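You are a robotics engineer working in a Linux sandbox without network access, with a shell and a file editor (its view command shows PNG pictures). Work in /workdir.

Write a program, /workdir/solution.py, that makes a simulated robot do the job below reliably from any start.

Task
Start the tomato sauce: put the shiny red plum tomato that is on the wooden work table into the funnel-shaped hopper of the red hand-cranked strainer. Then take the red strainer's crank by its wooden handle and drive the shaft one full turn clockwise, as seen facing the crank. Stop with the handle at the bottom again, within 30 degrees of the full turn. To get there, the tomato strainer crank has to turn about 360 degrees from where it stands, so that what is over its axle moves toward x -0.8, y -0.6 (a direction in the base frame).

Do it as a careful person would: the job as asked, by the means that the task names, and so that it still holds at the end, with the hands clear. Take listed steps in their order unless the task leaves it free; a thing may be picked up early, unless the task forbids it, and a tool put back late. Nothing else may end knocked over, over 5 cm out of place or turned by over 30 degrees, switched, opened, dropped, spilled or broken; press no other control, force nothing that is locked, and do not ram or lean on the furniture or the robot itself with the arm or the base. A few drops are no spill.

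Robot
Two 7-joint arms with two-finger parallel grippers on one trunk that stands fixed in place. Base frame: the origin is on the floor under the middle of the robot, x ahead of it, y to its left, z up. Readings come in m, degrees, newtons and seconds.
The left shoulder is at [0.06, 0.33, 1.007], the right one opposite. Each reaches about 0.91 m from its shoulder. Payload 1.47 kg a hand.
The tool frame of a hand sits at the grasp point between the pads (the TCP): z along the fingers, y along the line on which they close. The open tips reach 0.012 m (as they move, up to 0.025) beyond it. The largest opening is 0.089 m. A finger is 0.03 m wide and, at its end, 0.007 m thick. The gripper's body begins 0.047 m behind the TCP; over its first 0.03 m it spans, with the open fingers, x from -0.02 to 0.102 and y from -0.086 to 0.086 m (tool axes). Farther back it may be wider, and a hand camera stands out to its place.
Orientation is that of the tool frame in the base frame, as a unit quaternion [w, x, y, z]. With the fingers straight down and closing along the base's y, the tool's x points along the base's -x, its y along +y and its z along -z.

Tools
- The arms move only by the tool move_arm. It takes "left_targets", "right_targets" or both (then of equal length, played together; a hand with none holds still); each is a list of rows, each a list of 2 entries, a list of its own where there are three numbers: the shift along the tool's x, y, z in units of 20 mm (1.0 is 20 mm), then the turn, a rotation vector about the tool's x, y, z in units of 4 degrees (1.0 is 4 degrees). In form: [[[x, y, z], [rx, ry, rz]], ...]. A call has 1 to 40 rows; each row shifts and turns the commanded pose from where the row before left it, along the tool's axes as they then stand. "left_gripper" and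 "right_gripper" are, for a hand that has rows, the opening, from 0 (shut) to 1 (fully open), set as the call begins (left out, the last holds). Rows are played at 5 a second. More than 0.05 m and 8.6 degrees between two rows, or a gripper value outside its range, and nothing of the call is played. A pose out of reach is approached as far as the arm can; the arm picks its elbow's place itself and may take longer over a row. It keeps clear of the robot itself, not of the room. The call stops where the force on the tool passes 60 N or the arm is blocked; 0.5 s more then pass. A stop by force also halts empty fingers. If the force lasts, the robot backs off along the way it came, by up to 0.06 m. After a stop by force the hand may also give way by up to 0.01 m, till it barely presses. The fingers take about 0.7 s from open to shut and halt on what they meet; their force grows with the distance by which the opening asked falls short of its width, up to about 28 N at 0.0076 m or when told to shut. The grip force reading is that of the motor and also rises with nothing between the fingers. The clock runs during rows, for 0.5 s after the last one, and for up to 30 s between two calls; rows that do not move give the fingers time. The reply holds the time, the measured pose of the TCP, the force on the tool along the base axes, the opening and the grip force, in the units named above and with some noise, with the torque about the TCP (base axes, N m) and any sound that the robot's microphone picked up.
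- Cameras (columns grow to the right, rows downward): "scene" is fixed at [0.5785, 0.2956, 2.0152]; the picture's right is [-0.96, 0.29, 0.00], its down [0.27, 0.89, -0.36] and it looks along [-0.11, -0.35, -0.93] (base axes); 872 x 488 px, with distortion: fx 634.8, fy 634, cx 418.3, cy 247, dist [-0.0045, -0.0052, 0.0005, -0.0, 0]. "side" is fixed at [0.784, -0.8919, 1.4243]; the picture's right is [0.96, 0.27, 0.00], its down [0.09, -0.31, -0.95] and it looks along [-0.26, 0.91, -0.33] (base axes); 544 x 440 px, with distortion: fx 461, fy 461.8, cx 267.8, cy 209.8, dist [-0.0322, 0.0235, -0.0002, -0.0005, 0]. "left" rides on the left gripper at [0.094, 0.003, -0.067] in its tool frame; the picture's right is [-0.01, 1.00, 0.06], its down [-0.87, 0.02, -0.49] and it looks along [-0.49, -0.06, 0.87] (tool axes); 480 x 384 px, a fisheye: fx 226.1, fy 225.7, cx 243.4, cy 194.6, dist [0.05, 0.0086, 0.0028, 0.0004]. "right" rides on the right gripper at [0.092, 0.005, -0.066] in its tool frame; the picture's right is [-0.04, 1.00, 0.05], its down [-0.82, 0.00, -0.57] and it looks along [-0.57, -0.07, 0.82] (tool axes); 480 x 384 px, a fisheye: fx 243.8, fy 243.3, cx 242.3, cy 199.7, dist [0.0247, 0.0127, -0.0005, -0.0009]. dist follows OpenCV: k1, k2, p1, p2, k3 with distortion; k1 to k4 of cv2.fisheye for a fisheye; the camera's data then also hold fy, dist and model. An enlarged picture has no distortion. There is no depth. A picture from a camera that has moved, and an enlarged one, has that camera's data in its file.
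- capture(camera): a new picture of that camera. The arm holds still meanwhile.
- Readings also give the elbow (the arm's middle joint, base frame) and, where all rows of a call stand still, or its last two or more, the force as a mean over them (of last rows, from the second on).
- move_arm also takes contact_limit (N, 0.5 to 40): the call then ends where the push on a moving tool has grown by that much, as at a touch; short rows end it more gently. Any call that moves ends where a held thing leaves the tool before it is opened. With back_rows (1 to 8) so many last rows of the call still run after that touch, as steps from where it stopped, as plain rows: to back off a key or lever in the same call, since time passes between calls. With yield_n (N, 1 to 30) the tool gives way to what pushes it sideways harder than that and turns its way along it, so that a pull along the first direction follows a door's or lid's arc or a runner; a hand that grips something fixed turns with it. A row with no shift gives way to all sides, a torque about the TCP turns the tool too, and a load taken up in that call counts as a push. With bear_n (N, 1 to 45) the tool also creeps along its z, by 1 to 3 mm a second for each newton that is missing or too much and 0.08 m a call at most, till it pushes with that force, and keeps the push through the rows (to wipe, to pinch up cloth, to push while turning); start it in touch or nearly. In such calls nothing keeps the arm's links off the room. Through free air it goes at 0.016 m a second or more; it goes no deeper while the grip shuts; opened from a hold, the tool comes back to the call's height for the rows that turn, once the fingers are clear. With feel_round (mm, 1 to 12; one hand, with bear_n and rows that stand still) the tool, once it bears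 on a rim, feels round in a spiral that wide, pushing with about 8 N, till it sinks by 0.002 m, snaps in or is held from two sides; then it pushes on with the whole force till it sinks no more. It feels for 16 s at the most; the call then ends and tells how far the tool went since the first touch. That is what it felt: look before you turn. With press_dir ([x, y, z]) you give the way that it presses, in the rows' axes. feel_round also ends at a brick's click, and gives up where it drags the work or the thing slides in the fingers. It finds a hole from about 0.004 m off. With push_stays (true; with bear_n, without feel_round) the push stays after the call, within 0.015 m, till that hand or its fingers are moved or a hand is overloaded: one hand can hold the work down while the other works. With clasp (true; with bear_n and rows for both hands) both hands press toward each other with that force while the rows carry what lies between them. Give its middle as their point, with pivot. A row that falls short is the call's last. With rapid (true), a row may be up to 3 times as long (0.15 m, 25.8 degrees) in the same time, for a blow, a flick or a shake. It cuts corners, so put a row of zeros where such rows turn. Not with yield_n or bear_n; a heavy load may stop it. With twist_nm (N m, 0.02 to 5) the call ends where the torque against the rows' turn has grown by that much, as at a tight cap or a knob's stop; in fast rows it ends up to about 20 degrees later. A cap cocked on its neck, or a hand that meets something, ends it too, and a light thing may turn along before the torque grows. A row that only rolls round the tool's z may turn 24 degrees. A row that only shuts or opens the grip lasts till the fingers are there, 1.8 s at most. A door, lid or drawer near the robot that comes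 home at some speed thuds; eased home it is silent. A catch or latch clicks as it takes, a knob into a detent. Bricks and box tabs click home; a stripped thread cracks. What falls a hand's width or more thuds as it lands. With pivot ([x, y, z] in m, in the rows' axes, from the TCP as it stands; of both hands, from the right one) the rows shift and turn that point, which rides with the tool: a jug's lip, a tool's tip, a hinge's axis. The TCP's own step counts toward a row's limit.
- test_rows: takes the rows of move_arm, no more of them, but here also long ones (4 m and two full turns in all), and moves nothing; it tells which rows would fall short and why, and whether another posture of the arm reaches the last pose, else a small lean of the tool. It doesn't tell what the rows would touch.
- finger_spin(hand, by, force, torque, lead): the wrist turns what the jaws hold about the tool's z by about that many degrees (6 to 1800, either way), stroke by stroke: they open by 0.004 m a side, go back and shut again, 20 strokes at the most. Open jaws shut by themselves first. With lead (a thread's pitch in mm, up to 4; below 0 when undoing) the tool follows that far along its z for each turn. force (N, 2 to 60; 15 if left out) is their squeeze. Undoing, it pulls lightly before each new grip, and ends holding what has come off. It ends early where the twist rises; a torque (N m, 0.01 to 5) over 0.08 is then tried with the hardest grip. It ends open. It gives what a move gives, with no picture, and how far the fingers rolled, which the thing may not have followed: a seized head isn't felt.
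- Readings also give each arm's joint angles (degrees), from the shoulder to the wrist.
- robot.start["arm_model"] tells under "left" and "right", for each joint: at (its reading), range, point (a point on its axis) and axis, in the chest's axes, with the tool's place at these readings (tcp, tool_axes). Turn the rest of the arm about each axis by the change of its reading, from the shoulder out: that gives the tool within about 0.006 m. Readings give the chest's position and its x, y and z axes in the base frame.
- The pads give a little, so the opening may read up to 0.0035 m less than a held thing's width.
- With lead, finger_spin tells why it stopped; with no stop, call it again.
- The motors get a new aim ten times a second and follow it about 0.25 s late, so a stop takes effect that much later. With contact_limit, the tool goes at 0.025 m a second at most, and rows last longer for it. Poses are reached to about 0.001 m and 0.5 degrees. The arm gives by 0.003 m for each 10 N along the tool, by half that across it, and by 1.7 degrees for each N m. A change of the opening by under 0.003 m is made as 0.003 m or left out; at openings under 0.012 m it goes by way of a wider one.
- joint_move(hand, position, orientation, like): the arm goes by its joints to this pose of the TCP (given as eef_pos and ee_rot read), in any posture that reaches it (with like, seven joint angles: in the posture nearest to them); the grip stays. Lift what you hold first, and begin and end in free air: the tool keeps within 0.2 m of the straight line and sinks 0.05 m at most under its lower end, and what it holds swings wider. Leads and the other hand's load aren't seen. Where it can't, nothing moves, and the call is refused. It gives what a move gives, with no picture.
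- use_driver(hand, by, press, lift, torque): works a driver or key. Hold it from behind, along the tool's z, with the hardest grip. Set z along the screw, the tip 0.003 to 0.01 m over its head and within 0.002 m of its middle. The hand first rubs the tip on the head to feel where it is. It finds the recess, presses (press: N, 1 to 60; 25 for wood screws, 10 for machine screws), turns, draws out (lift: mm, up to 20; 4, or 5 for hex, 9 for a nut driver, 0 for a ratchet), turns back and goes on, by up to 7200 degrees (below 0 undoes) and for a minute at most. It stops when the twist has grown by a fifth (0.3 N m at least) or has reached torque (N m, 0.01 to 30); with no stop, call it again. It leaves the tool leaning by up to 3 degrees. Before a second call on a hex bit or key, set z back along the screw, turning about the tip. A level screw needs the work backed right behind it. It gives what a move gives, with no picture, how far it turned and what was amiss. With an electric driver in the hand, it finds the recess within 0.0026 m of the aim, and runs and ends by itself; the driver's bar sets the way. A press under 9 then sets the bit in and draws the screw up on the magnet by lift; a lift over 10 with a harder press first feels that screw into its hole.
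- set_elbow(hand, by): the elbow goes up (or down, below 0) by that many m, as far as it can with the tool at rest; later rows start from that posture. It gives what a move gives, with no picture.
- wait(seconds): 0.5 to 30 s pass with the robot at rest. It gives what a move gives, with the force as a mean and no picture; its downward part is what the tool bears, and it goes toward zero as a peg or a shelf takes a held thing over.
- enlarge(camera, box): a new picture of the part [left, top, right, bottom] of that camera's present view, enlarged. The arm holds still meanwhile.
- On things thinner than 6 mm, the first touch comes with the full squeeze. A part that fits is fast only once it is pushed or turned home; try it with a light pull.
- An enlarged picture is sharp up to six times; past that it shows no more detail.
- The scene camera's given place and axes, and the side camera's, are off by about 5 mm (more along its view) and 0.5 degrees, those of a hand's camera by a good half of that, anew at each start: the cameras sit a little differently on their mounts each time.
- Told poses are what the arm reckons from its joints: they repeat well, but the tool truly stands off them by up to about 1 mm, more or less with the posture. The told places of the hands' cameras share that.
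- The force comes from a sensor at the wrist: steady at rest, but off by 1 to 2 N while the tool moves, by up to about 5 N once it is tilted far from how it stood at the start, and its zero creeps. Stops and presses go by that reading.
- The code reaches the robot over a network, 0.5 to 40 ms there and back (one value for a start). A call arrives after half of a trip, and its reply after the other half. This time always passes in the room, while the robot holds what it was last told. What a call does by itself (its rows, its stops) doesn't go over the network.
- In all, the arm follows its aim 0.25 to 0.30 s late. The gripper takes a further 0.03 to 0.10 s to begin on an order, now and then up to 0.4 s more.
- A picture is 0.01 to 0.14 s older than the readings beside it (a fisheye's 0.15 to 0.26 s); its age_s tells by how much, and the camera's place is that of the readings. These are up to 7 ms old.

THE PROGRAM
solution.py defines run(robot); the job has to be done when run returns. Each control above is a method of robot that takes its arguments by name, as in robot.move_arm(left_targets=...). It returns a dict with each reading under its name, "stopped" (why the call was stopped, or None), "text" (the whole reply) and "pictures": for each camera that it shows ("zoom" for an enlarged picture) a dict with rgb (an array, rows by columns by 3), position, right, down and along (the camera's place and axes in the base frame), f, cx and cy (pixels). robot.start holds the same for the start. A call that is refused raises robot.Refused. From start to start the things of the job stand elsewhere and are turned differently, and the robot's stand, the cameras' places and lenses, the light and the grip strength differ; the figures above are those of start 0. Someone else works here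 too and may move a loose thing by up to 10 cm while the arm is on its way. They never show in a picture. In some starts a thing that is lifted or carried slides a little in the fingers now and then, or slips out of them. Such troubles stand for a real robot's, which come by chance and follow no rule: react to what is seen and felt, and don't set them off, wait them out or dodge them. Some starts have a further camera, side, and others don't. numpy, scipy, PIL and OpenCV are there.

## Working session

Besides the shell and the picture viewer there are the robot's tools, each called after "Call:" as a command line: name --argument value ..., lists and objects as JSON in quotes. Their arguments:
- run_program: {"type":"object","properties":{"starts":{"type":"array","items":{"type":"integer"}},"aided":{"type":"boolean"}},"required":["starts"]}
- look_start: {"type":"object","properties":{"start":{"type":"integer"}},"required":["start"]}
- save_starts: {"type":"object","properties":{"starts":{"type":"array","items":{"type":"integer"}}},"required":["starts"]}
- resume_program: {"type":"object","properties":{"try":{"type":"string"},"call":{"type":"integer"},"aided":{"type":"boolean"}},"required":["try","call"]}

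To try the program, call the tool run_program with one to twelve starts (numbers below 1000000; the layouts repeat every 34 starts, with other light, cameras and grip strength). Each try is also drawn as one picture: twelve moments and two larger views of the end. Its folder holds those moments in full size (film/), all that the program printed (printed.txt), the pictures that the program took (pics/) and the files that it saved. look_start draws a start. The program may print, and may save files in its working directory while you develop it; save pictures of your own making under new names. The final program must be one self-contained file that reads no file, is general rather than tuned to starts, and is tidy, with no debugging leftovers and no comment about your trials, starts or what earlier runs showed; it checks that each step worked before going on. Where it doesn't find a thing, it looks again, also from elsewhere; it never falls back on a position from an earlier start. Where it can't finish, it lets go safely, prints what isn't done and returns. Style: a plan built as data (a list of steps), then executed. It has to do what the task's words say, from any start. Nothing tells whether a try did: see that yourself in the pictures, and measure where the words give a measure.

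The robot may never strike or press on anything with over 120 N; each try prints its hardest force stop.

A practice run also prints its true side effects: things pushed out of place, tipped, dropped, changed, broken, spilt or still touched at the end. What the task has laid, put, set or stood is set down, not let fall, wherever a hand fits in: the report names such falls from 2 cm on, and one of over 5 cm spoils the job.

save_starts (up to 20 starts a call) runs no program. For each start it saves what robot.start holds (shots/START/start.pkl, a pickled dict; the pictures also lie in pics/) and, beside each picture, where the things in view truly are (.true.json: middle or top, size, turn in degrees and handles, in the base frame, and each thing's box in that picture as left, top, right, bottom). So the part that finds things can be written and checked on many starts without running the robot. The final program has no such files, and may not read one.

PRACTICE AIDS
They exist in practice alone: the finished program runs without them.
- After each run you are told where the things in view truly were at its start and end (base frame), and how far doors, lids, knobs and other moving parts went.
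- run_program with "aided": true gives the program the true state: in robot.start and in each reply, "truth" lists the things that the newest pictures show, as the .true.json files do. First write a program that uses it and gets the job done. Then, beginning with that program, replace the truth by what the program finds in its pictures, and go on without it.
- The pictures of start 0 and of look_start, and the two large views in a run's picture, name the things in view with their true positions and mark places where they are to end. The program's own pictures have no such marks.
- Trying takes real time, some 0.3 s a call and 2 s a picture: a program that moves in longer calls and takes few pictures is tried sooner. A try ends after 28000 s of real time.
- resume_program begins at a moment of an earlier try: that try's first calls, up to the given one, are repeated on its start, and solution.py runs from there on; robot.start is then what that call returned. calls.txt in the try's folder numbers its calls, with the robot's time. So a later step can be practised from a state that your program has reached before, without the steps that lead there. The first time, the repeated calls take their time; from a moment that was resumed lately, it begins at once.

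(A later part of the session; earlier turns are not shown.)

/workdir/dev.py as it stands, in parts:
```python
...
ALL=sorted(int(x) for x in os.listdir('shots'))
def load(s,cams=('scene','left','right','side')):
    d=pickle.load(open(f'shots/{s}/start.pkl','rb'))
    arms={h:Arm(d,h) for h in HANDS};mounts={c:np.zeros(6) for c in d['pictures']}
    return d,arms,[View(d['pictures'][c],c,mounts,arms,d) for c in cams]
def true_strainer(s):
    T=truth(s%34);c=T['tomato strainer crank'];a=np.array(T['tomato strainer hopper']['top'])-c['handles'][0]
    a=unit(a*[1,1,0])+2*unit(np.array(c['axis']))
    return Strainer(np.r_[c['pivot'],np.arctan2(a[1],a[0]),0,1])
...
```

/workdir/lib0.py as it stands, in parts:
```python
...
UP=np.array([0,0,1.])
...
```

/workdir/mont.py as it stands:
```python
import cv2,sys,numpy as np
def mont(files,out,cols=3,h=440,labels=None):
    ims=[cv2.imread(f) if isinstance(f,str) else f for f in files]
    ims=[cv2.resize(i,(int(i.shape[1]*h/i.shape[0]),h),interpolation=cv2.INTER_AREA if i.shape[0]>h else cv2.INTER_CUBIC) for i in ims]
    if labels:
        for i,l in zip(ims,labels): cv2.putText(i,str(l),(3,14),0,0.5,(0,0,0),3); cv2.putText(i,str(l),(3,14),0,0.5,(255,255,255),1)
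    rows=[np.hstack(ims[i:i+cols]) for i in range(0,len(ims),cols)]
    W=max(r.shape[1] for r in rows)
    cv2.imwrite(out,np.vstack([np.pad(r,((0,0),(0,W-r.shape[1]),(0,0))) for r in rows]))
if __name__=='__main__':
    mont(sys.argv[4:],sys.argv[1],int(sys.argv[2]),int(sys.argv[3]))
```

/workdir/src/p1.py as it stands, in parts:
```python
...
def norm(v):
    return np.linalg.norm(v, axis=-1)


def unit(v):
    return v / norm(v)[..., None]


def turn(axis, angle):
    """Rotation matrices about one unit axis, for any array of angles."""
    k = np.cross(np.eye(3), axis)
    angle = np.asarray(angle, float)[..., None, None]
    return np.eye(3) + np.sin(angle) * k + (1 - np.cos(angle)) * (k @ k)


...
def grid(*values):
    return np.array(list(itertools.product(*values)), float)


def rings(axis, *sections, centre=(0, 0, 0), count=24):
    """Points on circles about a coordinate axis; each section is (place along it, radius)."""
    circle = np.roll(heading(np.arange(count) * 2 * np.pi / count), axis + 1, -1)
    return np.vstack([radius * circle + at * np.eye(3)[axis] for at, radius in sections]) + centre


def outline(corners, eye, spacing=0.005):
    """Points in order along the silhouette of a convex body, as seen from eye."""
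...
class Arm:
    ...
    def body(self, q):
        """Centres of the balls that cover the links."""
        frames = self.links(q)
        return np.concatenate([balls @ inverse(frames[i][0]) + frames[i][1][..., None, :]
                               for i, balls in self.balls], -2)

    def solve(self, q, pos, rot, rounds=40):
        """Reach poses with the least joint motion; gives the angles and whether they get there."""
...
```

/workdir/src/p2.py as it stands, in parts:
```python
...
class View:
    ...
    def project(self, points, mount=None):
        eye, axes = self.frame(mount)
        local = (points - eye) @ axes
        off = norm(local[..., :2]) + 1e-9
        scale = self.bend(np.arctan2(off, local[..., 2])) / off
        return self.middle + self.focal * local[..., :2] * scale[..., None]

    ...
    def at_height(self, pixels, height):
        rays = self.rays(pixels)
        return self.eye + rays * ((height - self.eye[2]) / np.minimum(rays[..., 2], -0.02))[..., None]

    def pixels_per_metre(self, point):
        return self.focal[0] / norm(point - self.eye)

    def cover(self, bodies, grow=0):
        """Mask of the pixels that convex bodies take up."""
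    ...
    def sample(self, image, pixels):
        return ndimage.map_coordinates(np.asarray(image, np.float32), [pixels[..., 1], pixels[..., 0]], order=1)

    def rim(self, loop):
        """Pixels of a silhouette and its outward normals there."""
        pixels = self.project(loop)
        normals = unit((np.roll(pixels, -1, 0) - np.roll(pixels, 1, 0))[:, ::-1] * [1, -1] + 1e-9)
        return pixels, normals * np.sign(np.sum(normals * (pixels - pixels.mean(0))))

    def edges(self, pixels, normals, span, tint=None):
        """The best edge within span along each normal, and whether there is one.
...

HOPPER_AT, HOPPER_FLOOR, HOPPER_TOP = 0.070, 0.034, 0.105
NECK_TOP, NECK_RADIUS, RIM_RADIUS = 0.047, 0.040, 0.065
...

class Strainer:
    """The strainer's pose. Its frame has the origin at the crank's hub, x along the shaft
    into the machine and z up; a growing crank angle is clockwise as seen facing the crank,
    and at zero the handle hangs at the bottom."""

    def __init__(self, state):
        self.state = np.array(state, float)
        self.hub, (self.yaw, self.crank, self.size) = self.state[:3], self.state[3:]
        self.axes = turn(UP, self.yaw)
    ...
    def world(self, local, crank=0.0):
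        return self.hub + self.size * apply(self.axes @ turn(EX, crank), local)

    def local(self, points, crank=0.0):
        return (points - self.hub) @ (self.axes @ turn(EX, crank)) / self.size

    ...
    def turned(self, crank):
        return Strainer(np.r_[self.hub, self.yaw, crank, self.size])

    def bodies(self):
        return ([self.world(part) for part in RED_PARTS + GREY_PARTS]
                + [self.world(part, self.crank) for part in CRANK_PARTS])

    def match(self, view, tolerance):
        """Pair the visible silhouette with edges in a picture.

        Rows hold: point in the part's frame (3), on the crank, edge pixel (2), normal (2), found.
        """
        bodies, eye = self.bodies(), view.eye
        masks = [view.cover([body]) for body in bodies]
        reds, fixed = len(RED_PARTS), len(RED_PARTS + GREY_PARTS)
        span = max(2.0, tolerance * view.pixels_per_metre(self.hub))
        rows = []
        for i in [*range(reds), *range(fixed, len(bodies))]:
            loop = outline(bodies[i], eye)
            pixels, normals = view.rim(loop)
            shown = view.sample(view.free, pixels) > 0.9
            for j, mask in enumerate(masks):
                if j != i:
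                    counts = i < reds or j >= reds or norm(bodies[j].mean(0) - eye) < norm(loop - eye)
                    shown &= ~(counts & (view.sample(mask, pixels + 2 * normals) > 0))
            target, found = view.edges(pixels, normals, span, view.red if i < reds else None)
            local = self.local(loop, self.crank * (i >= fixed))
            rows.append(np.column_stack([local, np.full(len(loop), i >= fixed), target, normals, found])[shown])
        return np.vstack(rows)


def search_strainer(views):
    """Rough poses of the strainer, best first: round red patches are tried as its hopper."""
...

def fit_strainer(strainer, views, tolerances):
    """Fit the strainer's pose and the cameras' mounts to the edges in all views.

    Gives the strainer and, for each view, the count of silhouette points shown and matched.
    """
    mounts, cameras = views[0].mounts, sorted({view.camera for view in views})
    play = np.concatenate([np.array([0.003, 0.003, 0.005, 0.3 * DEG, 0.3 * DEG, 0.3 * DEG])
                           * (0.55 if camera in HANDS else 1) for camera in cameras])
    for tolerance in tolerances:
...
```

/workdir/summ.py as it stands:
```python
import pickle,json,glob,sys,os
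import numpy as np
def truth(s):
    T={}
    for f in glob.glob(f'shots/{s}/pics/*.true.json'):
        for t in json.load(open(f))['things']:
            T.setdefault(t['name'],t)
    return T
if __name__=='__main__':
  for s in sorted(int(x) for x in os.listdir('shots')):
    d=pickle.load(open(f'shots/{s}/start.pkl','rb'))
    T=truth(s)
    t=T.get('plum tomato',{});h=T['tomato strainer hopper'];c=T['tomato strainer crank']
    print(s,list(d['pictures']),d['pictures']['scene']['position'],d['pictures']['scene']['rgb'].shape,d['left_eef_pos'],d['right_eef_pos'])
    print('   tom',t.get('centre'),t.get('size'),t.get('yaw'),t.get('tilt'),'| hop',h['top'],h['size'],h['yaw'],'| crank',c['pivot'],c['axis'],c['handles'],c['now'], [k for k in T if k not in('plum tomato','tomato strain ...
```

View /workdir/pics/a.png

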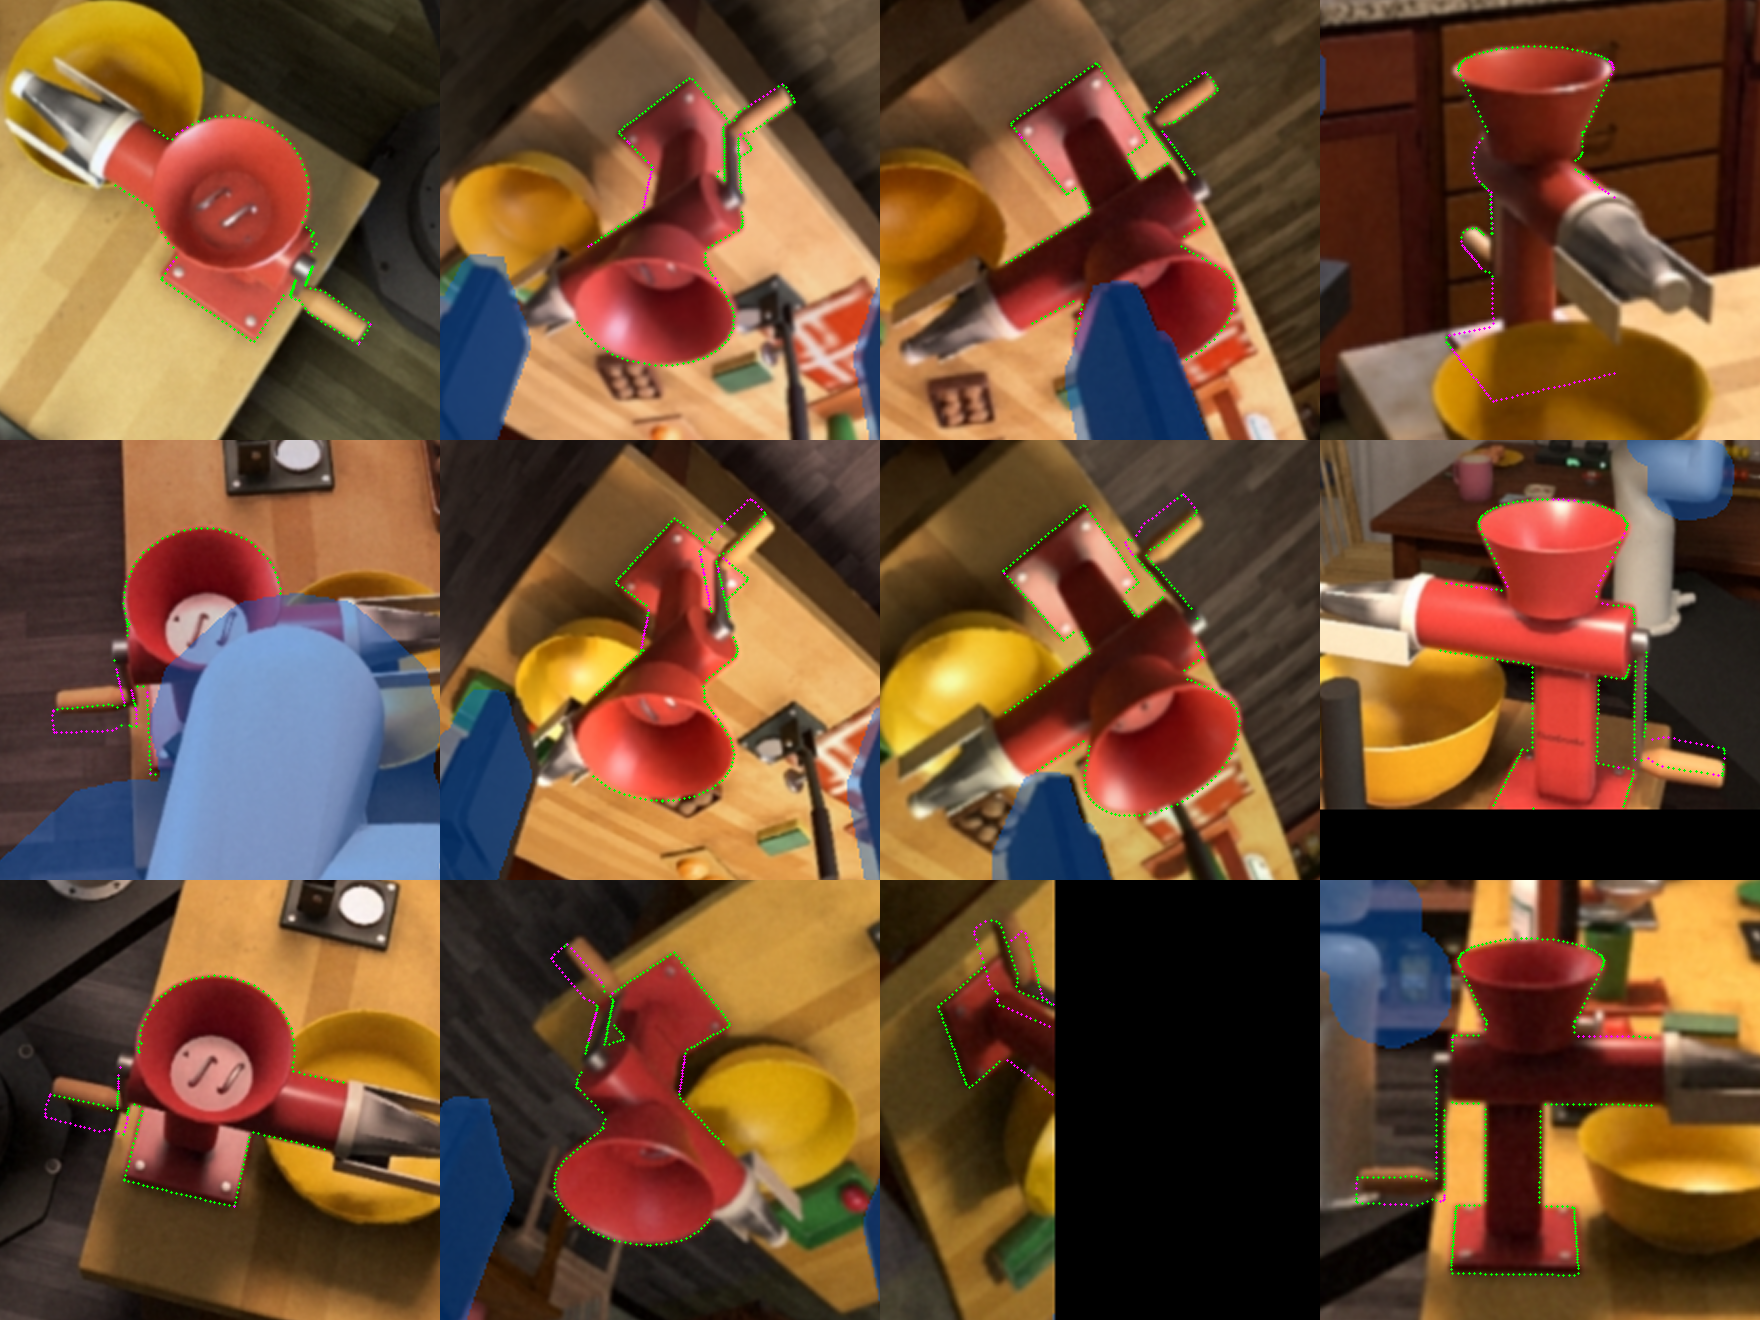

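```bash
cd /workdir && cat > calib.py <<'E'
import dev
from dev import *
P=dict(nt=.047,nr=.040,ht=.105,rr=.065,nb=.030,br=.031,b0=0.,c0=.03,c1=.08,cw=.022,ch=.005,p0=0.,p1=.112,pw=.06,pz0=-.175,pz1=-.168,h0=-.018,hr0=.007,h1=-.033,hr1=.013,h2=-.088,hr2=.0115,a0=-.015,a1=-.008,aw=.008)
names=list(P)
def parts(x):
    p=type('P',(),dict(zip(names,x)))
    red=[rings(2,(p.nt,p.nr),(p.ht,p.rr),centre=(.07,0,0)),rings(2,(p.nb,p.nr),(p.nt,p.nr),centre=(.07,0,0)),rings(0,(p.b0,p.br),(.19,p.br)),
      np.vstack([grid([p.c0,p.c1],[-p.cw+p.ch,p.cw-p.ch],[-.168,-.02]),grid([p.c0+p.ch,p.c1-p.ch],[-p.cw,p.cw],[-.168,-.02])]),grid([p.p0,p.p1],[-p.pw,p.pw],[p.pz0,p.pz1])]
    cr=[rings(0,(p.h0,p.hr0),(p.h1,p.hr1),(p.h2,p.hr2),centre=(0,0,-.115)),grid([p.a0,p.a1],[-p.aw,p.aw],[-.122,0])]
    return red,cr
x=np.array(list(P.values()))
data=[(true_strainer(s),load(s)[2]) for s in ALL[:50]]
for T,V in data:
    fit_strainer(T,V,(0.02,0.01,0.005))
for it in range(4):
    red,cr=parts(x);dev.RED_PARTS[:]=red;dev.CRANK_PARTS[:]=cr
    H=np.eye(len(x))/.004**2;g=np.zeros(len(x));M={}
    for T,V in data:
      for v in V:
        rows=T.match(v,[.008,.005,.004,.003][it]);rows=rows[rows[:,8]>0]
        if len(rows)<60: continue
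        W=T.world(rows[:,:3]);n=rows[:,6:8];m=v.mounts[v.camera]
        f=lambda m:np.sum((v.project(W,m)-rows[:,4:6])*n,1)
        r=f(m);Jm=np.column_stack([(f(m+1e-5*e)-r)/1e-5 for e in np.eye(6)])
        G=np.column_stack([np.sum((v.project(W+1e-5*e)-v.project(W))*n,1)/1e-5 for e in T.axes.T])
        sup=lambda x:np.column_stack([(G@p.T).max(1) for p in sum(parts(x),[])])
        eye=T.local(v.eye)
        own=np.column_stack([norm(rows[:,None,:3]-outline(p,eye,.001)).min(1) for p in red+cr]).argmin(1);ii=np.arange(len(own))
        s0=sup(x)[ii,own];Jx=np.column_stack([(sup(x+1e-4*e)[ii,own]-s0)/1e-4 for e in np.eye(len(x))])
        w=0.4/np.sqrt(1+(r/[3,1.5,1,1][it])**2);r=r*w;Jm*=w[:,None];Jx*=w[:,None]
        play=np.array([.003,.003,.005,.3*DEG,.3*DEG,.3*DEG])*(.55 if v.camera in HANDS else 1)
        A=np.linalg.inv(Jm.T@Jm+np.diag(play**-2));gm=Jm.T@r+m/play**2;B=Jx.T@Jm
        H+=Jx.T@Jx-B@A@B.T;g+=Jx.T@r-B@A@gm
        v.mounts[v.camera]=m-A@gm;M.setdefault(v.camera,[]).append(m-A@gm)
    x=x-np.linalg.solve(H,g)
    print({k:round(float(a)*1000,1) for k,a in zip(names,x)})
for c,m in M.items(): m=np.array(m)*[1e3,1e3,1e3,57.3,57.3,57.3];print(c,m.mean(0).round(2),m.std(0).round(2))
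E
time python calib.py
```

```text
{'nt': 45.0, 'nr': 41.3, 'ht': 101.9, 'rr': 65.1, 'nb': 33.7, 'br': 31.5, 'b0': 0.4, 'c0': 31.1, 'c1': 83.5, 'cw': 17.8, 'ch': 6.0, 'p0': 0.3, 'p1': 116.8, 'pw': 59.6, 'pz0': -174.0, 'pz1': -168.0, 'h0': -19.5, 'hr0': 8.3, 'h1': -35.5, 'hr1': 13.0, 'h2': -84.8, 'hr2': 9.8, 'a0': -13.7, 'a1': -7.4, 'aw': 6.9}
{'nt': 43.9, 'nr': 41.9, 'ht': 101.0, 'rr': 65.2, 'nb': 35.2, 'br': 31.6, 'b0': 0.3, 'c0': 30.8, 'c1': 83.7, 'cw': 16.7, 'ch': 5.8, 'p0': 0.4, 'p1': 118.0, 'pw': 59.5, 'pz0': -174.1, 'pz1': -167.2, 'h0': -17.6, 'hr0': 8.1, 'h1': -35.0, 'hr1': 13.0, 'h2': -84.5, 'hr2': 9.7, 'a0': -13.5, 'a1': -7.2, 'aw': 6.7}
{'nt': 43.7, 'nr': 42.0, 'ht': 100.8, 'rr': 65.2, 'nb': 35.8, 'br': 31.6, 'b0': 0.2, 'c0': 30.7, 'c1': 83.7, 'cw': 16.3, 'ch': 5.6, 'p0': 0.4, 'p1': 118.4, 'pw': 59.6, 'pz0': -174.3, 'pz1': -167.2, 'h0': -17.0, 'hr0': 8.5, 'h1': -35.1, 'hr1': 13.1, 'h2': -84.6, 'hr2': 9.8, 'a0': -13.6, 'a1': -7.2, 'aw': 6.7}
{'nt': 43.4, 'nr': 42.1, 'ht': 100.8, 'rr': 65.3, 'nb': 36.4, 'br': 31.6, 'b0': 0.2, 'c0': 30.7, 'c1': 83.8, 'cw': 16.2, 'ch': 5.5, 'p0': 0.2, 'p1': 118.6, 'pw': 59.8, 'pz0': -174.6, 'pz1': -167.4, 'h0': -16.4, 'hr0': 8.6, 'h1': -35.1, 'hr1': 13.1, 'h2': -84.6, 'hr2': 9.9, 'a0': -13.7, 'a1': -7.2, 'aw': 6.7}
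scene [-0.18  0.2  -0.44 -0.06  0.02 -0.04] [1.41 1.3  1.84 0.24 0.25 0.09]
left [ 0.56  0.17 -0.4  -0.02  0.04 -0.01] [1.09 1.2  1.7  0.1  0.1  0.06]
right [ 0.18  0.56  0.69 -0.05  0.01  0.02] [1.06 1.17 1.94 0.1  0.11 0.05]
side [-0.01  0.74  0.72 -0.16  0.02 -0.02] [0.99 0.81 2.17 0.15 0.16 0.08]
real	0m57.527s
user	1m23.450s
sys	0m1.043s
```

```bash
cd /workdir && python - <<'E'
import re
s=open('src/p2.py').read()
a=s.index('HOPPER_AT, HOPPER_FLOOR');b=s.index('class Strainer')
s=s[:a]+'''HOPPER_AT, HOPPER_FLOOR, HOPPER_TOP = 0.070, 0.034, 0.101
NECK_TOP, NECK_RADIUS, RIM_RADIUS = 0.044, 0.042, 0.065
CRANK_RADIUS, HANDLE_AT, HANDLE_WIDTH = 0.115, -0.057, 0.025
AXLE_HEIGHT = 0.175
RED_PARTS = [rings(2, (NECK_TOP, NECK_RADIUS), (HOPPER_TOP, RIM_RADIUS), centre=(HOPPER_AT, 0, 0)),
             rings(2, (HOPPER_FLOOR, NECK_RADIUS), (NECK_TOP, NECK_RADIUS), centre=(HOPPER_AT, 0, 0)),
             rings(0, (0, 0.0315), (0.19, 0.0315)),
             np.vstack([grid([0.031, 0.084], [-0.011, 0.011], [-0.168, -0.02]),
                        grid([0.036, 0.079], [-0.016, 0.016], [-0.168, -0.02])]),
             grid([0, 0.119], [-0.06, 0.06], [-AXLE_HEIGHT, -0.167])]
GREY_PARTS = [rings(0, (0.188, 0.035), (0.204, 0.035), (0.315, 0.013)),
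              grid([0.19, 0.31], [-0.042, 0.042], [-0.05, -0.012]),
              rings(0, (-0.016, 0.013), (0, 0.013))]
CRANK_PARTS = [rings(0, (-0.017, 0.0085), (-0.035, 0.013), (-0.085, 0.010), centre=(0, 0, -CRANK_RADIUS)),
               grid([-0.014, -0.007], [-0.007, 0.007], [-0.122, 0])]


'''+s[b:]
s=s.replace('''        for i in [*range(reds), *range(fixed, len(bodies))]:
''','''        slender = range(fixed, len(bodies)) if tolerance < HANDLE_WIDTH / 3 else []
        for i in [*range(reds), *slender]:
''')
s=s.replace('''def fit_strainer(''','''def find_crank(strainer, views):
    """The crank angle whose handle and lever best match the pictures, or None if none does."""
    angles = np.arange(-180, 180, 1.5) * DEG
    score = np.zeros(len(angles))
    for view in views:
        eye = view.eye
        wood = np.float32((np.abs(view.red) < 0.22) & (view.yellow > 0.18) & view.free)
        slopes = [np.gradient(cv2.GaussianBlur(view.rgb[..., c], (0, 0), 1)) * np.float32(view.free) for c in range(3)]
        for i, angle in enumerate(angles):
            core = strainer.world(grid([-0.075, -0.06, -0.045, -0.03], [0], [-CRANK_RADIUS]), angle)
            wooden = view.sample(wood, view.project(core)).mean()
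            for part, weight in zip(CRANK_PARTS, (wooden, 0.4 * wooden)):
                if weight > 0:
                    pixels, normals = view.rim(outline(strainer.world(part, angle), eye))
                    slope = np.array([[view.sample(d, pixels) for d in channel[::-1]] for channel in slopes]).T
                    across = norm(np.sum(slope * normals[..., None], 1))
                    along = norm(np.sum(slope * (normals[:, ::-1] * [1, -1])[..., None], 1))
                    score[i] += weight * np.sum((across - along) / (across + along + 8))
    return angles[np.argmax(score)] if score.max() > 8 else None


def fit_strainer(''')
open('src/p2.py','w').write(s)
E
cat > t5.py <<'E'
from dev import *
import sys
cams=sys.argv[1].split(',');E=[]
for s in ALL:
    d,arms,V=load(s,cams)
    C=search_strainer(V);T=true_strainer(s)
    if not C: print(s,'none');continue
    S,n=fit_strainer(C[0],V,(0.025,0.015,0.009))
    t=time.time();c=find_crank(S,V);t=time.time()-t
    S,n=fit_strainer(S.turned(c or 0),V,(0.005,0.003))
    e=S.state-T.state;e[3]=(e[3]+np.pi)%(2*np.pi)-np.pi;e=e*[1e3,1e3,1e3,57.3,57.3,100];E.append(e)
    if np.any(np.abs(e)>[5,5,5,1,2,1]) or c is None or n[:,1].sum()<.75*n[:,0].sum(): print(s,e.round(1),c,n.astype(int).tolist(),round(t,1))
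print(np.mean(E,0).round(2),np.std(E,0).round(2))
E
export OMP_NUM_THREADS=1 OPENBLAS_NUM_THREADS=1; python t5.py scene,left,right,side > /tmp/a.txt & python t5.py scene,left,right > /tmp/b.txt; wait; cat /tmp/a.txt; echo; cat /tmp/b.txt
```

```text
11 [-1.8 -3.2  2.   0.2  0.5 -0.2] 0.026179938779914945 [[193, 181], [249, 239], [243, 189], [258, 98]] 0.3
17 [ 1.   1.6 -2.2 -0.2 -0.  -0.2] 0.026179938779914945 [[165, 141], [247, 241], [277, 212], [248, 68]] 0.4
20 [-5.8  2.   2.2 -0.1  0.3 -0.2] 0.026179938779914945 [[161, 155], [244, 237], [251, 227], [201, 121]] 0.3
31 [ 1.1  0.4 -2.9  0.5 -0.  -0.1] 0.026179938779914945 [[156, 136], [248, 226], [249, 184], [247, 75]] 0.5
36 [-3.7 -2.7  5.2  0.2  0.2 -0.3] 0.0 [[112, 112], [244, 234], [260, 211], [245, 68]] 0.5
47 [-3.7  0.7  5.3 -0.   0.2 -0.2] 0.0 [[146, 142], [263, 248], [252, 227], [300, 275]] 0.4
48 [-5.7  1.4  2.   0.1  0.3  0.1] 0.026179938779914945 [[157, 155], [48, 45], [224, 215], [282, 254]] 0.4
51 [ 0.1 -0.7 -3.5  0.4  0.3 -0.1] 0.026179938779914945 [[174, 145], [240, 232], [260, 218], [247, 84]] 0.4
61 [-3.7 -1.7  3.9  0.2  0.2  0.1] 0.026179938779914945 [[154, 123], [242, 184], [251, 187], [201, 43]] 0.3
65 [-2.7 -1.3 -3.   0.8  0.3 -0.2] 0.026179938779914945 [[180, 129], [247, 233], [279, 207], [213, 39]] 0.4
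70 [-0.9 -0.3 -0.8 -0.2 -0.1 -0.1] 0.0 [[123, 110], [245, 237], [248, 182], [260, 116]] 0.3
89 [-5.  -1.6  3.5  0.   0.1  0. ] 0.0 [[106, 103], [237, 234], [242, 239], [263, 253]] 0.5
90 [-2.2  1.4  0.4  0.   0.1 -0.4] 0.026179938779914945 [[107, 106], [213, 197], [247, 203], [301, 99]] 0.5
98 [-5.2 -0.3 -1.3  0.2  1.   0. ] 0.026179938779914945 [[156, 139], [13, 13], [258, 187], [265, 253]] 0.3
[-1.35 -0.44  0.43  0.01  0.12 -0.03] [1.86 1.66 2.32 0.28 0.28 0.19]

5 [-1.9 -3.7 -5.4  0.  -0.1 -0.3] 0.0 [[167, 164], [191, 177], [235, 173]] 0.3
8 [ 3.2 -1.6 -6.4 -0.1 -0.3  0.1] 0.0 [[199, 192], [245, 243], [259, 245]] 0.4
10 [-5.6 -0.9  3.3 -0.2 -0.1 -0.3] 0.0 [[145, 143], [245, 245], [261, 245]] 0.4
20 [-5.9  1.8  2.1 -0.   0.2 -0.2] 0.026179938779914945 [[162, 155], [244, 237], [250, 225]] 0.2
28 [-1.2 -1.   5.2  0.3  0.4 -0.1] 0.026179938779914945 [[153, 137], [244, 242], [248, 244]] 0.4
29 [-5.4  1.7  6.1 -0.5 -0.8 -0.3] 0.0 [[178, 176], [105, 98], [255, 187]] 0.4
46 [-0.2  0.6  2.3  0.3  4.8  0.4] 0.07853981633974483 [[193, 128], [62, 52], [268, 175]] 0.2
47 [-4.2  1.2  6.7 -0.   0.4 -0. ] 0.026179938779914945 [[145, 142], [265, 253], [256, 226]] 0.4
48 [-6.5  1.   2.3  0.1  0.5 -0.2] 0.026179938779914945 [[156, 154], [48, 47], [224, 216]] 0.3
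58 [-3.8  2.   5.   0.   0.4 -0. ] 0.0 [[144, 144], [298, 284], [215, 205]] 0.4
65 [-1.4 -1.3 -5.1  0.8  0.9 -0. ] 0.05235987755982989 [[180, 131], [244, 231], [280, 207]] 0.4
89 [-5.6 -1.9  3.8  0.3  0.1 -0.1] 0.026179938779914945 [[110, 108], [234, 231], [245, 241]] 0.4
[-1.15 -0.37 -0.07  0.02  0.19 -0.01] [2.13 1.78 2.63 0.31 0.61 0.18]
```

```bash
cd /workdir && grep -h -o '{"name": "\(citrus\|nutcr\|spray\)[^}]*}' shots/75/pics/000_scene.true.json shots/75/pics/000_left.true.json | cut -c1-220 | sort -u | head -4; cat > src/p3.py <<'E'
# ---------------------------------------------------------------- loose things on the table

TOMATO_RADIUS, TOMATO_HALF_LENGTH = 0.0205, 0.028
TRAY_FLOOR, TRAY_HEIGHT, TRAY_WALL = 0.004, 0.038, 0.005
BOWL_RADIUS, BOWL_HEIGHT = 0.1, 0.092
CLUTTER_HEIGHT = 0.33
EGG = rings(0, *[(TOMATO_HALF_LENGTH * np.cos(a), TOMATO_RADIUS * np.sin(a)) for a in np.linspace(0, np.pi, 17)])


def tomato_body(state):
    """state: middle (3), yaw and pitch of the long axis, size."""
    return state[:3] + state[5] * EGG @ (turn(UP, state[3]) @ turn(EY, state[4])).T


def tray_body(state):
    """state: middle of the underside (3), yaw, half length, half width."""
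    return state[:3] + grid([-state[4], state[4]], [-state[5], state[5]], [0, TRAY_HEIGHT]) @ turn(UP, state[3]).T


def bowl_body(state):
    """state: middle of the foot (3), size."""
    return state[:3] + state[3] * rings(2, (0, 0.05), (0.045, 0.088), (BOWL_HEIGHT, BOWL_RADIUS), count=36)


def fit_body(body, guess, play, views, tint, tolerances):
    """Fit a convex body to the edges of a colour; gives its state and the share of its outline found."""
    guess, play = np.array(guess, float), np.array(play)
    state = guess
    for tolerance in tolerances:
        planes, offsets, shown = [], [], 0
        for view in views:
            pixels, normals = view.rim(outline(body(state), view.eye, 0.003))
            span = max(2.0, tolerance * view.pixels_per_metre(state[:3]))
            target, found = view.edges(pixels, normals, span, tint(view))
            rays = view.rays(target)
            plane = unit(np.cross(rays, view.rays(target + normals[:, ::-1] * [1, -1])) + 1e-12)[found]
            planes.append(plane)
            offsets.append(plane @ view.eye)
            shown += np.sum(view.sample(view.free, pixels) > 0.9)
        planes, offsets = np.vstack(planes), np.concatenate(offsets)

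        def misfit(x):
            off = ((planes @ body(x).T).max(1) - offsets) / (0.3 * tolerance)
            return np.r_[(x - guess) / play, 0.6 * np.sign(off) * np.sqrt(np.log1p(off ** 2))]

        state = least_squares(misfit, state, x_scale=play, max_nfev=10).x
    return state, len(planes) / max(shown, 30)


def patches(mask, least=25):
    """Pixel lists of the connected patches of a mask, with their holes filled."""
    labels, count = ndimage.label(ndimage.binary_fill_holes(ndimage.binary_opening(mask)))
    sizes = np.bincount(labels.ravel())
    return [np.argwhere(labels == i)[:, ::-1].astype(float) for i in range(1, count + 1) if sizes[i] >= least]


def tomato_guesses(view, strainer):
    """Red patches of a tomato's size, shape and isolation, as (score, state)."""
    height = strainer.table + TRAY_FLOOR + TOMATO_RADIUS
    red = (view.red > 0.33) & ~view.cover(strainer.bodies()[:len(RED_PARTS)], 2)
    guesses = []
    for pixels in patches(red):
        middle = view.at_height(pixels.mean(0), height)
        spread = np.linalg.eigvalsh(np.cov((view.rays(pixels) * norm(middle - view.eye)).T))
        narrow, long = 2 * np.sqrt(np.abs(spread[1:]))
        if not (0.012 < narrow < 0.029 and 0.018 < long < 0.04) or norm(middle - strainer.hopper) > 0.95:
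            continue
        around = view.project(middle + rings(2, (0, 0.042), (0, 0.052)))
        score = (min(np.median(view.sample(view.red, pixels)), 0.9)
                 + view.sample(view.red < -0.25, around).mean() - 3 * view.sample(red, around).mean())
        axis = np.linalg.eigh(np.cov(view.at_height(pixels, height)[:, :2].T))[1][:, 1]
        if score > 0.45 and strainer.local(middle)[0] > -0.03:
            guesses.append((score, np.r_[middle, np.arctan2(axis[1], axis[0]), 0, 1]))
    return guesses


def fit_tomato(guess, views):
    """The tomato's state, or None if the pictures don't bear the guess out."""
    state, share = fit_body(tomato_body, guess, [0.02, 0.02, 0.001, 1, 0.2, 0.06], views,
                            lambda view: view.red - 0.15, (0.012, 0.006, 0.003))
    return state if share > 0.6 and 0.8 < state[5] < 1.25 else None


def find_tray(view, table, near):
    """The green tray close to a point, or None."""
    trays = []
    for pixels in patches(view.red < -0.25, 100):
        points = view.at_height(pixels, table + 0.7 * TRAY_HEIGHT)
        middle, size, angle = cv2.minAreaRect(np.float32(points[:, :2]))
        if 0.085 < min(size) and max(size) < 0.28 and norm(middle - near[:2]) < 0.25:
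            guess = np.r_[middle, table, angle * DEG, np.array(size) / 2]
            trays.append(fit_body(tray_body, guess, [0.02, 0.02, 1e-4, 0.2, 0.01, 0.01], [view],
                                  lambda view: -view.red, (0.015, 0.008, 0.004)))
    return max(trays, key=lambda tray: tray[1])[0] if trays else None


def find_bowl(views, strainer):
    """The yellow bowl near the strainer's outlet, or None."""
    feet = strainer.world(grid(np.arange(0.15, 0.48, 0.01), np.arange(-0.2, 0.2, 0.01), [-AXLE_HEIGHT]))
    score = 0
    for view in views:
        usable = view.free & (np.abs(view.red) < 0.25) & ~view.cover(strainer.bodies())
        inner, outer = (view.project(feet[:, None] + rings(2, (BOWL_HEIGHT, k * BOWL_RADIUS))) for k in (0.85, 1.15))
        step = np.clip(view.sample(view.yellow, inner) - view.sample(np.maximum(view.yellow, 0.6), outer), -0.5, 0.5)
        score = score + np.sum(step * view.sample(usable, inner), 1)
    state, share = fit_body(bowl_body, np.r_[feet[np.argmax(score)], 1], [0.02, 0.02, 1e-4, 0.06], views,
                            lambda view: view.yellow * (np.abs(view.red) < 0.3) - 0.5, (0.02, 0.01, 0.005))
    return state if share > 0.2 else None


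def find_clutter(view, strainer, known):
    """Ground points of whatever else stands on the table, from a picture taken from above."""
    along, across = np.arange(-0.02, 0.9, 0.01), np.arange(-0.4, 1.2, 0.01)
    ground = strainer.world(grid(along, across, [-AXLE_HEIGHT])).reshape(len(along), len(across), 3)
    pixels = view.project(ground)
    seen = view.sample(view.free & ~view.cover(strainer.bodies() + known, 6), pixels) > 0.9
    red, yellow, light = (view.sample(image, pixels) for image in (view.red, view.yellow, view.rgb[..., 0]))
    bright = seen & (light > np.percentile(light[seen], 75))
    wood = (seen & (np.abs(red) < 0.16) & (light > 0.3 * np.median(light[bright]))
            & (np.abs(np.log(np.maximum(yellow, 0.01) / np.median(yellow[bright]))) < 0.5))
    top = np.zeros(wood.shape, np.uint8)
    for cells in sorted(patches(wood), key=len)[-1:]:
        cv2.fillConvexPoly(top, cv2.convexHull(np.int32(cells)), 1)
    return ground[ndimage.binary_opening(ndimage.binary_erosion(top) & seen & ~wood, np.ones((3, 3)))]


E
cat > t6.py <<'E'
from dev import *
import sys
show=[int(a) for a in sys.argv[1:]];E=[];ims=[];cache={}
if os.path.exists('fits.pkl'): cache=pickle.load(open('fits.pkl','rb'))
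for s in (show or ALL):
    d,arms,V=load(s,('scene','left','right'))
    if s not in cache:
        S,n=fit_strainer(search_strainer(V)[0],V,(0.025,0.015,0.009))
        S,n=fit_strainer(S.turned(find_crank(S,V) or 0),V,(0.005,0.003));cache[s]=(S.state,V[0].mounts)
    S=Strainer(cache[s][0]);V[0].mounts.update(cache[s][1]);v=V[0]
    G=sorted(tomato_guesses(v,S),key=lambda g:-g[0]);t=truth(s)['plum tomato']
    if not G: print(s,'no tomato');continue
    tom=fit_tomato(G[0][1],[v])
    if tom is None: print(s,'nofit');tom=G[0][1]
    tray=find_tray(v,S.table,tom);bowl=find_bowl(V,S)
    e=np.r_[S.axes.T@(tom[:3]-t['centre'])*1e3,(tom[3]/DEG-t['yaw'])%180-90,tom[5]*41-t['size'][0]*1e3]
    if tray is None or bowl is None: print(s,tray,bowl)
    else: E.append(np.r_[e,max(tray[4:])*1e3,min(tray[4:])*1e3,bowl[3],S.local(bowl[:3])[:2]])
    if len(G)>1 or norm(e[:3])>10: print(s,[round(g[0],2) for g in G],e.round(1))
    B=[f(x) for f,x in ((tomato_body,tom),(tray_body,tray),(bowl_body,bowl)) if x is not None]
    cl=find_clutter(v,S,B)
    o=v.rgb[...,::-1].copy();o[~v.free]=o[~v.free]*.6+[90,40,0];o=np.uint8(o.clip(0,255))
    for b in B+S.bodies()[-2:]: cv2.polylines(o,[np.int32(v.project(outline(b,v.eye)).round())],True,(255,255,0))
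    for u in v.project(cl): cv2.circle(o,tuple(np.int32(u.round())),1,(255,0,255),-1)
    ims.append(o)
pickle.dump(cache,open('fits.pkl','wb'))
np.set_printoptions(suppress=True,linewidth=200)
for f in (np.mean,np.std,np.min,np.max): print(f(E,0).round(2))
if show: mont(ims,'pics/a.png',3,350,show)
E
export OMP_NUM_THREADS=1 OPENBLAS_NUM_THREADS=1; python t6.py; python t6.py 1 7 75 109 46 30 2 17 27 >/dev/null
```

```text
{"name": "citrus press lever", "centre": [0.086, 0.758, 1.194], "handles": [[0.09, 0.761, 1.265]], "moves": "turns", "axis": [-0.62, 0.79, 0.0], "pivot": [0.062, 0.739, 1.067], "now": 0.0, "shut_open": [0.0, 72.0], "box"
{"name": "citrus press lever", "centre": [0.086, 0.758, 1.194], "handles": [[0.09, 0.761, 1.265]], "moves": "turns", "axis": [-0.62, 0.79, 0.0], "pivot": [0.062, 0.739, 1.067], "now": 0.0, "shut_open": [0.0, 72.0]}
{"name": "nutcracker lever", "centre": [0.31, 0.451, 1.041], "handles": [[0.306, 0.448, 1.096]], "moves": "turns", "axis": [-0.62, 0.79, 0.0], "pivot": [0.321, 0.459, 0.924], "now": -0.0, "shut_open": [0.0, 85.0], "box":
{"name": "spray bottle trigger", "centre": [-0.047, 0.864, 1.094], "handles": [[-0.041, 0.86, 1.089]], "moves": "turns", "axis": [0.53, 0.85, 0.0], "pivot": [-0.05, 0.866, 1.117], "now": -0.0, "shut_open": [0.0, 20.0], "
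4 [np.float32(1.76), np.float32(0.55)] [ 1.2  0.1 -1.2  2.5 -0.4]
8 [np.float32(1.51)] [ 9.2  1.4 -6.2 -5.4 -3.2]
20 [np.float32(1.61)] [-8.7 -6.5  3.9  2.4 -0.1]
29 [np.float32(1.26)] [-5.8  1.   8.1  6.3  4.4]
33 [np.float32(1.42), np.float32(0.48), np.float32(0.47)] [-1.7 -0.9  0.1 -1.5 -2. ]
38 [np.float32(1.85), np.float32(0.48)] [-3.6 -2.3  4.9  2.4 -2.4]
47 [np.float32(1.86), np.float32(0.5)] [-7.2 -4.3  6.2  3.6 -1.8]
58 [np.float32(1.62)] [-9.6  3.2  4.6  7.4 -2.9]
64 [np.float32(1.37)] [10.3  6.4 -0.9  5.6 -1.9]
97 [np.float32(1.17), np.float32(0.8)] [ 1.9  4.3  4.3 13.9  3.5]
[-0.89  0.51  0.92  2.67 -0.91 80.96 55.41  1.03  0.24 -0.02]
[4.14 3.45 2.74 4.65 1.95 4.04 3.3  0.02 0.04 0.03]
[ -9.57  -6.52  -6.18 -18.75  -6.12  73.49  50.34   0.96   0.19  -0.07]
[10.3   7.26  8.15 14.75  4.36 93.06 62.26  1.08  0.32  0.05]
```

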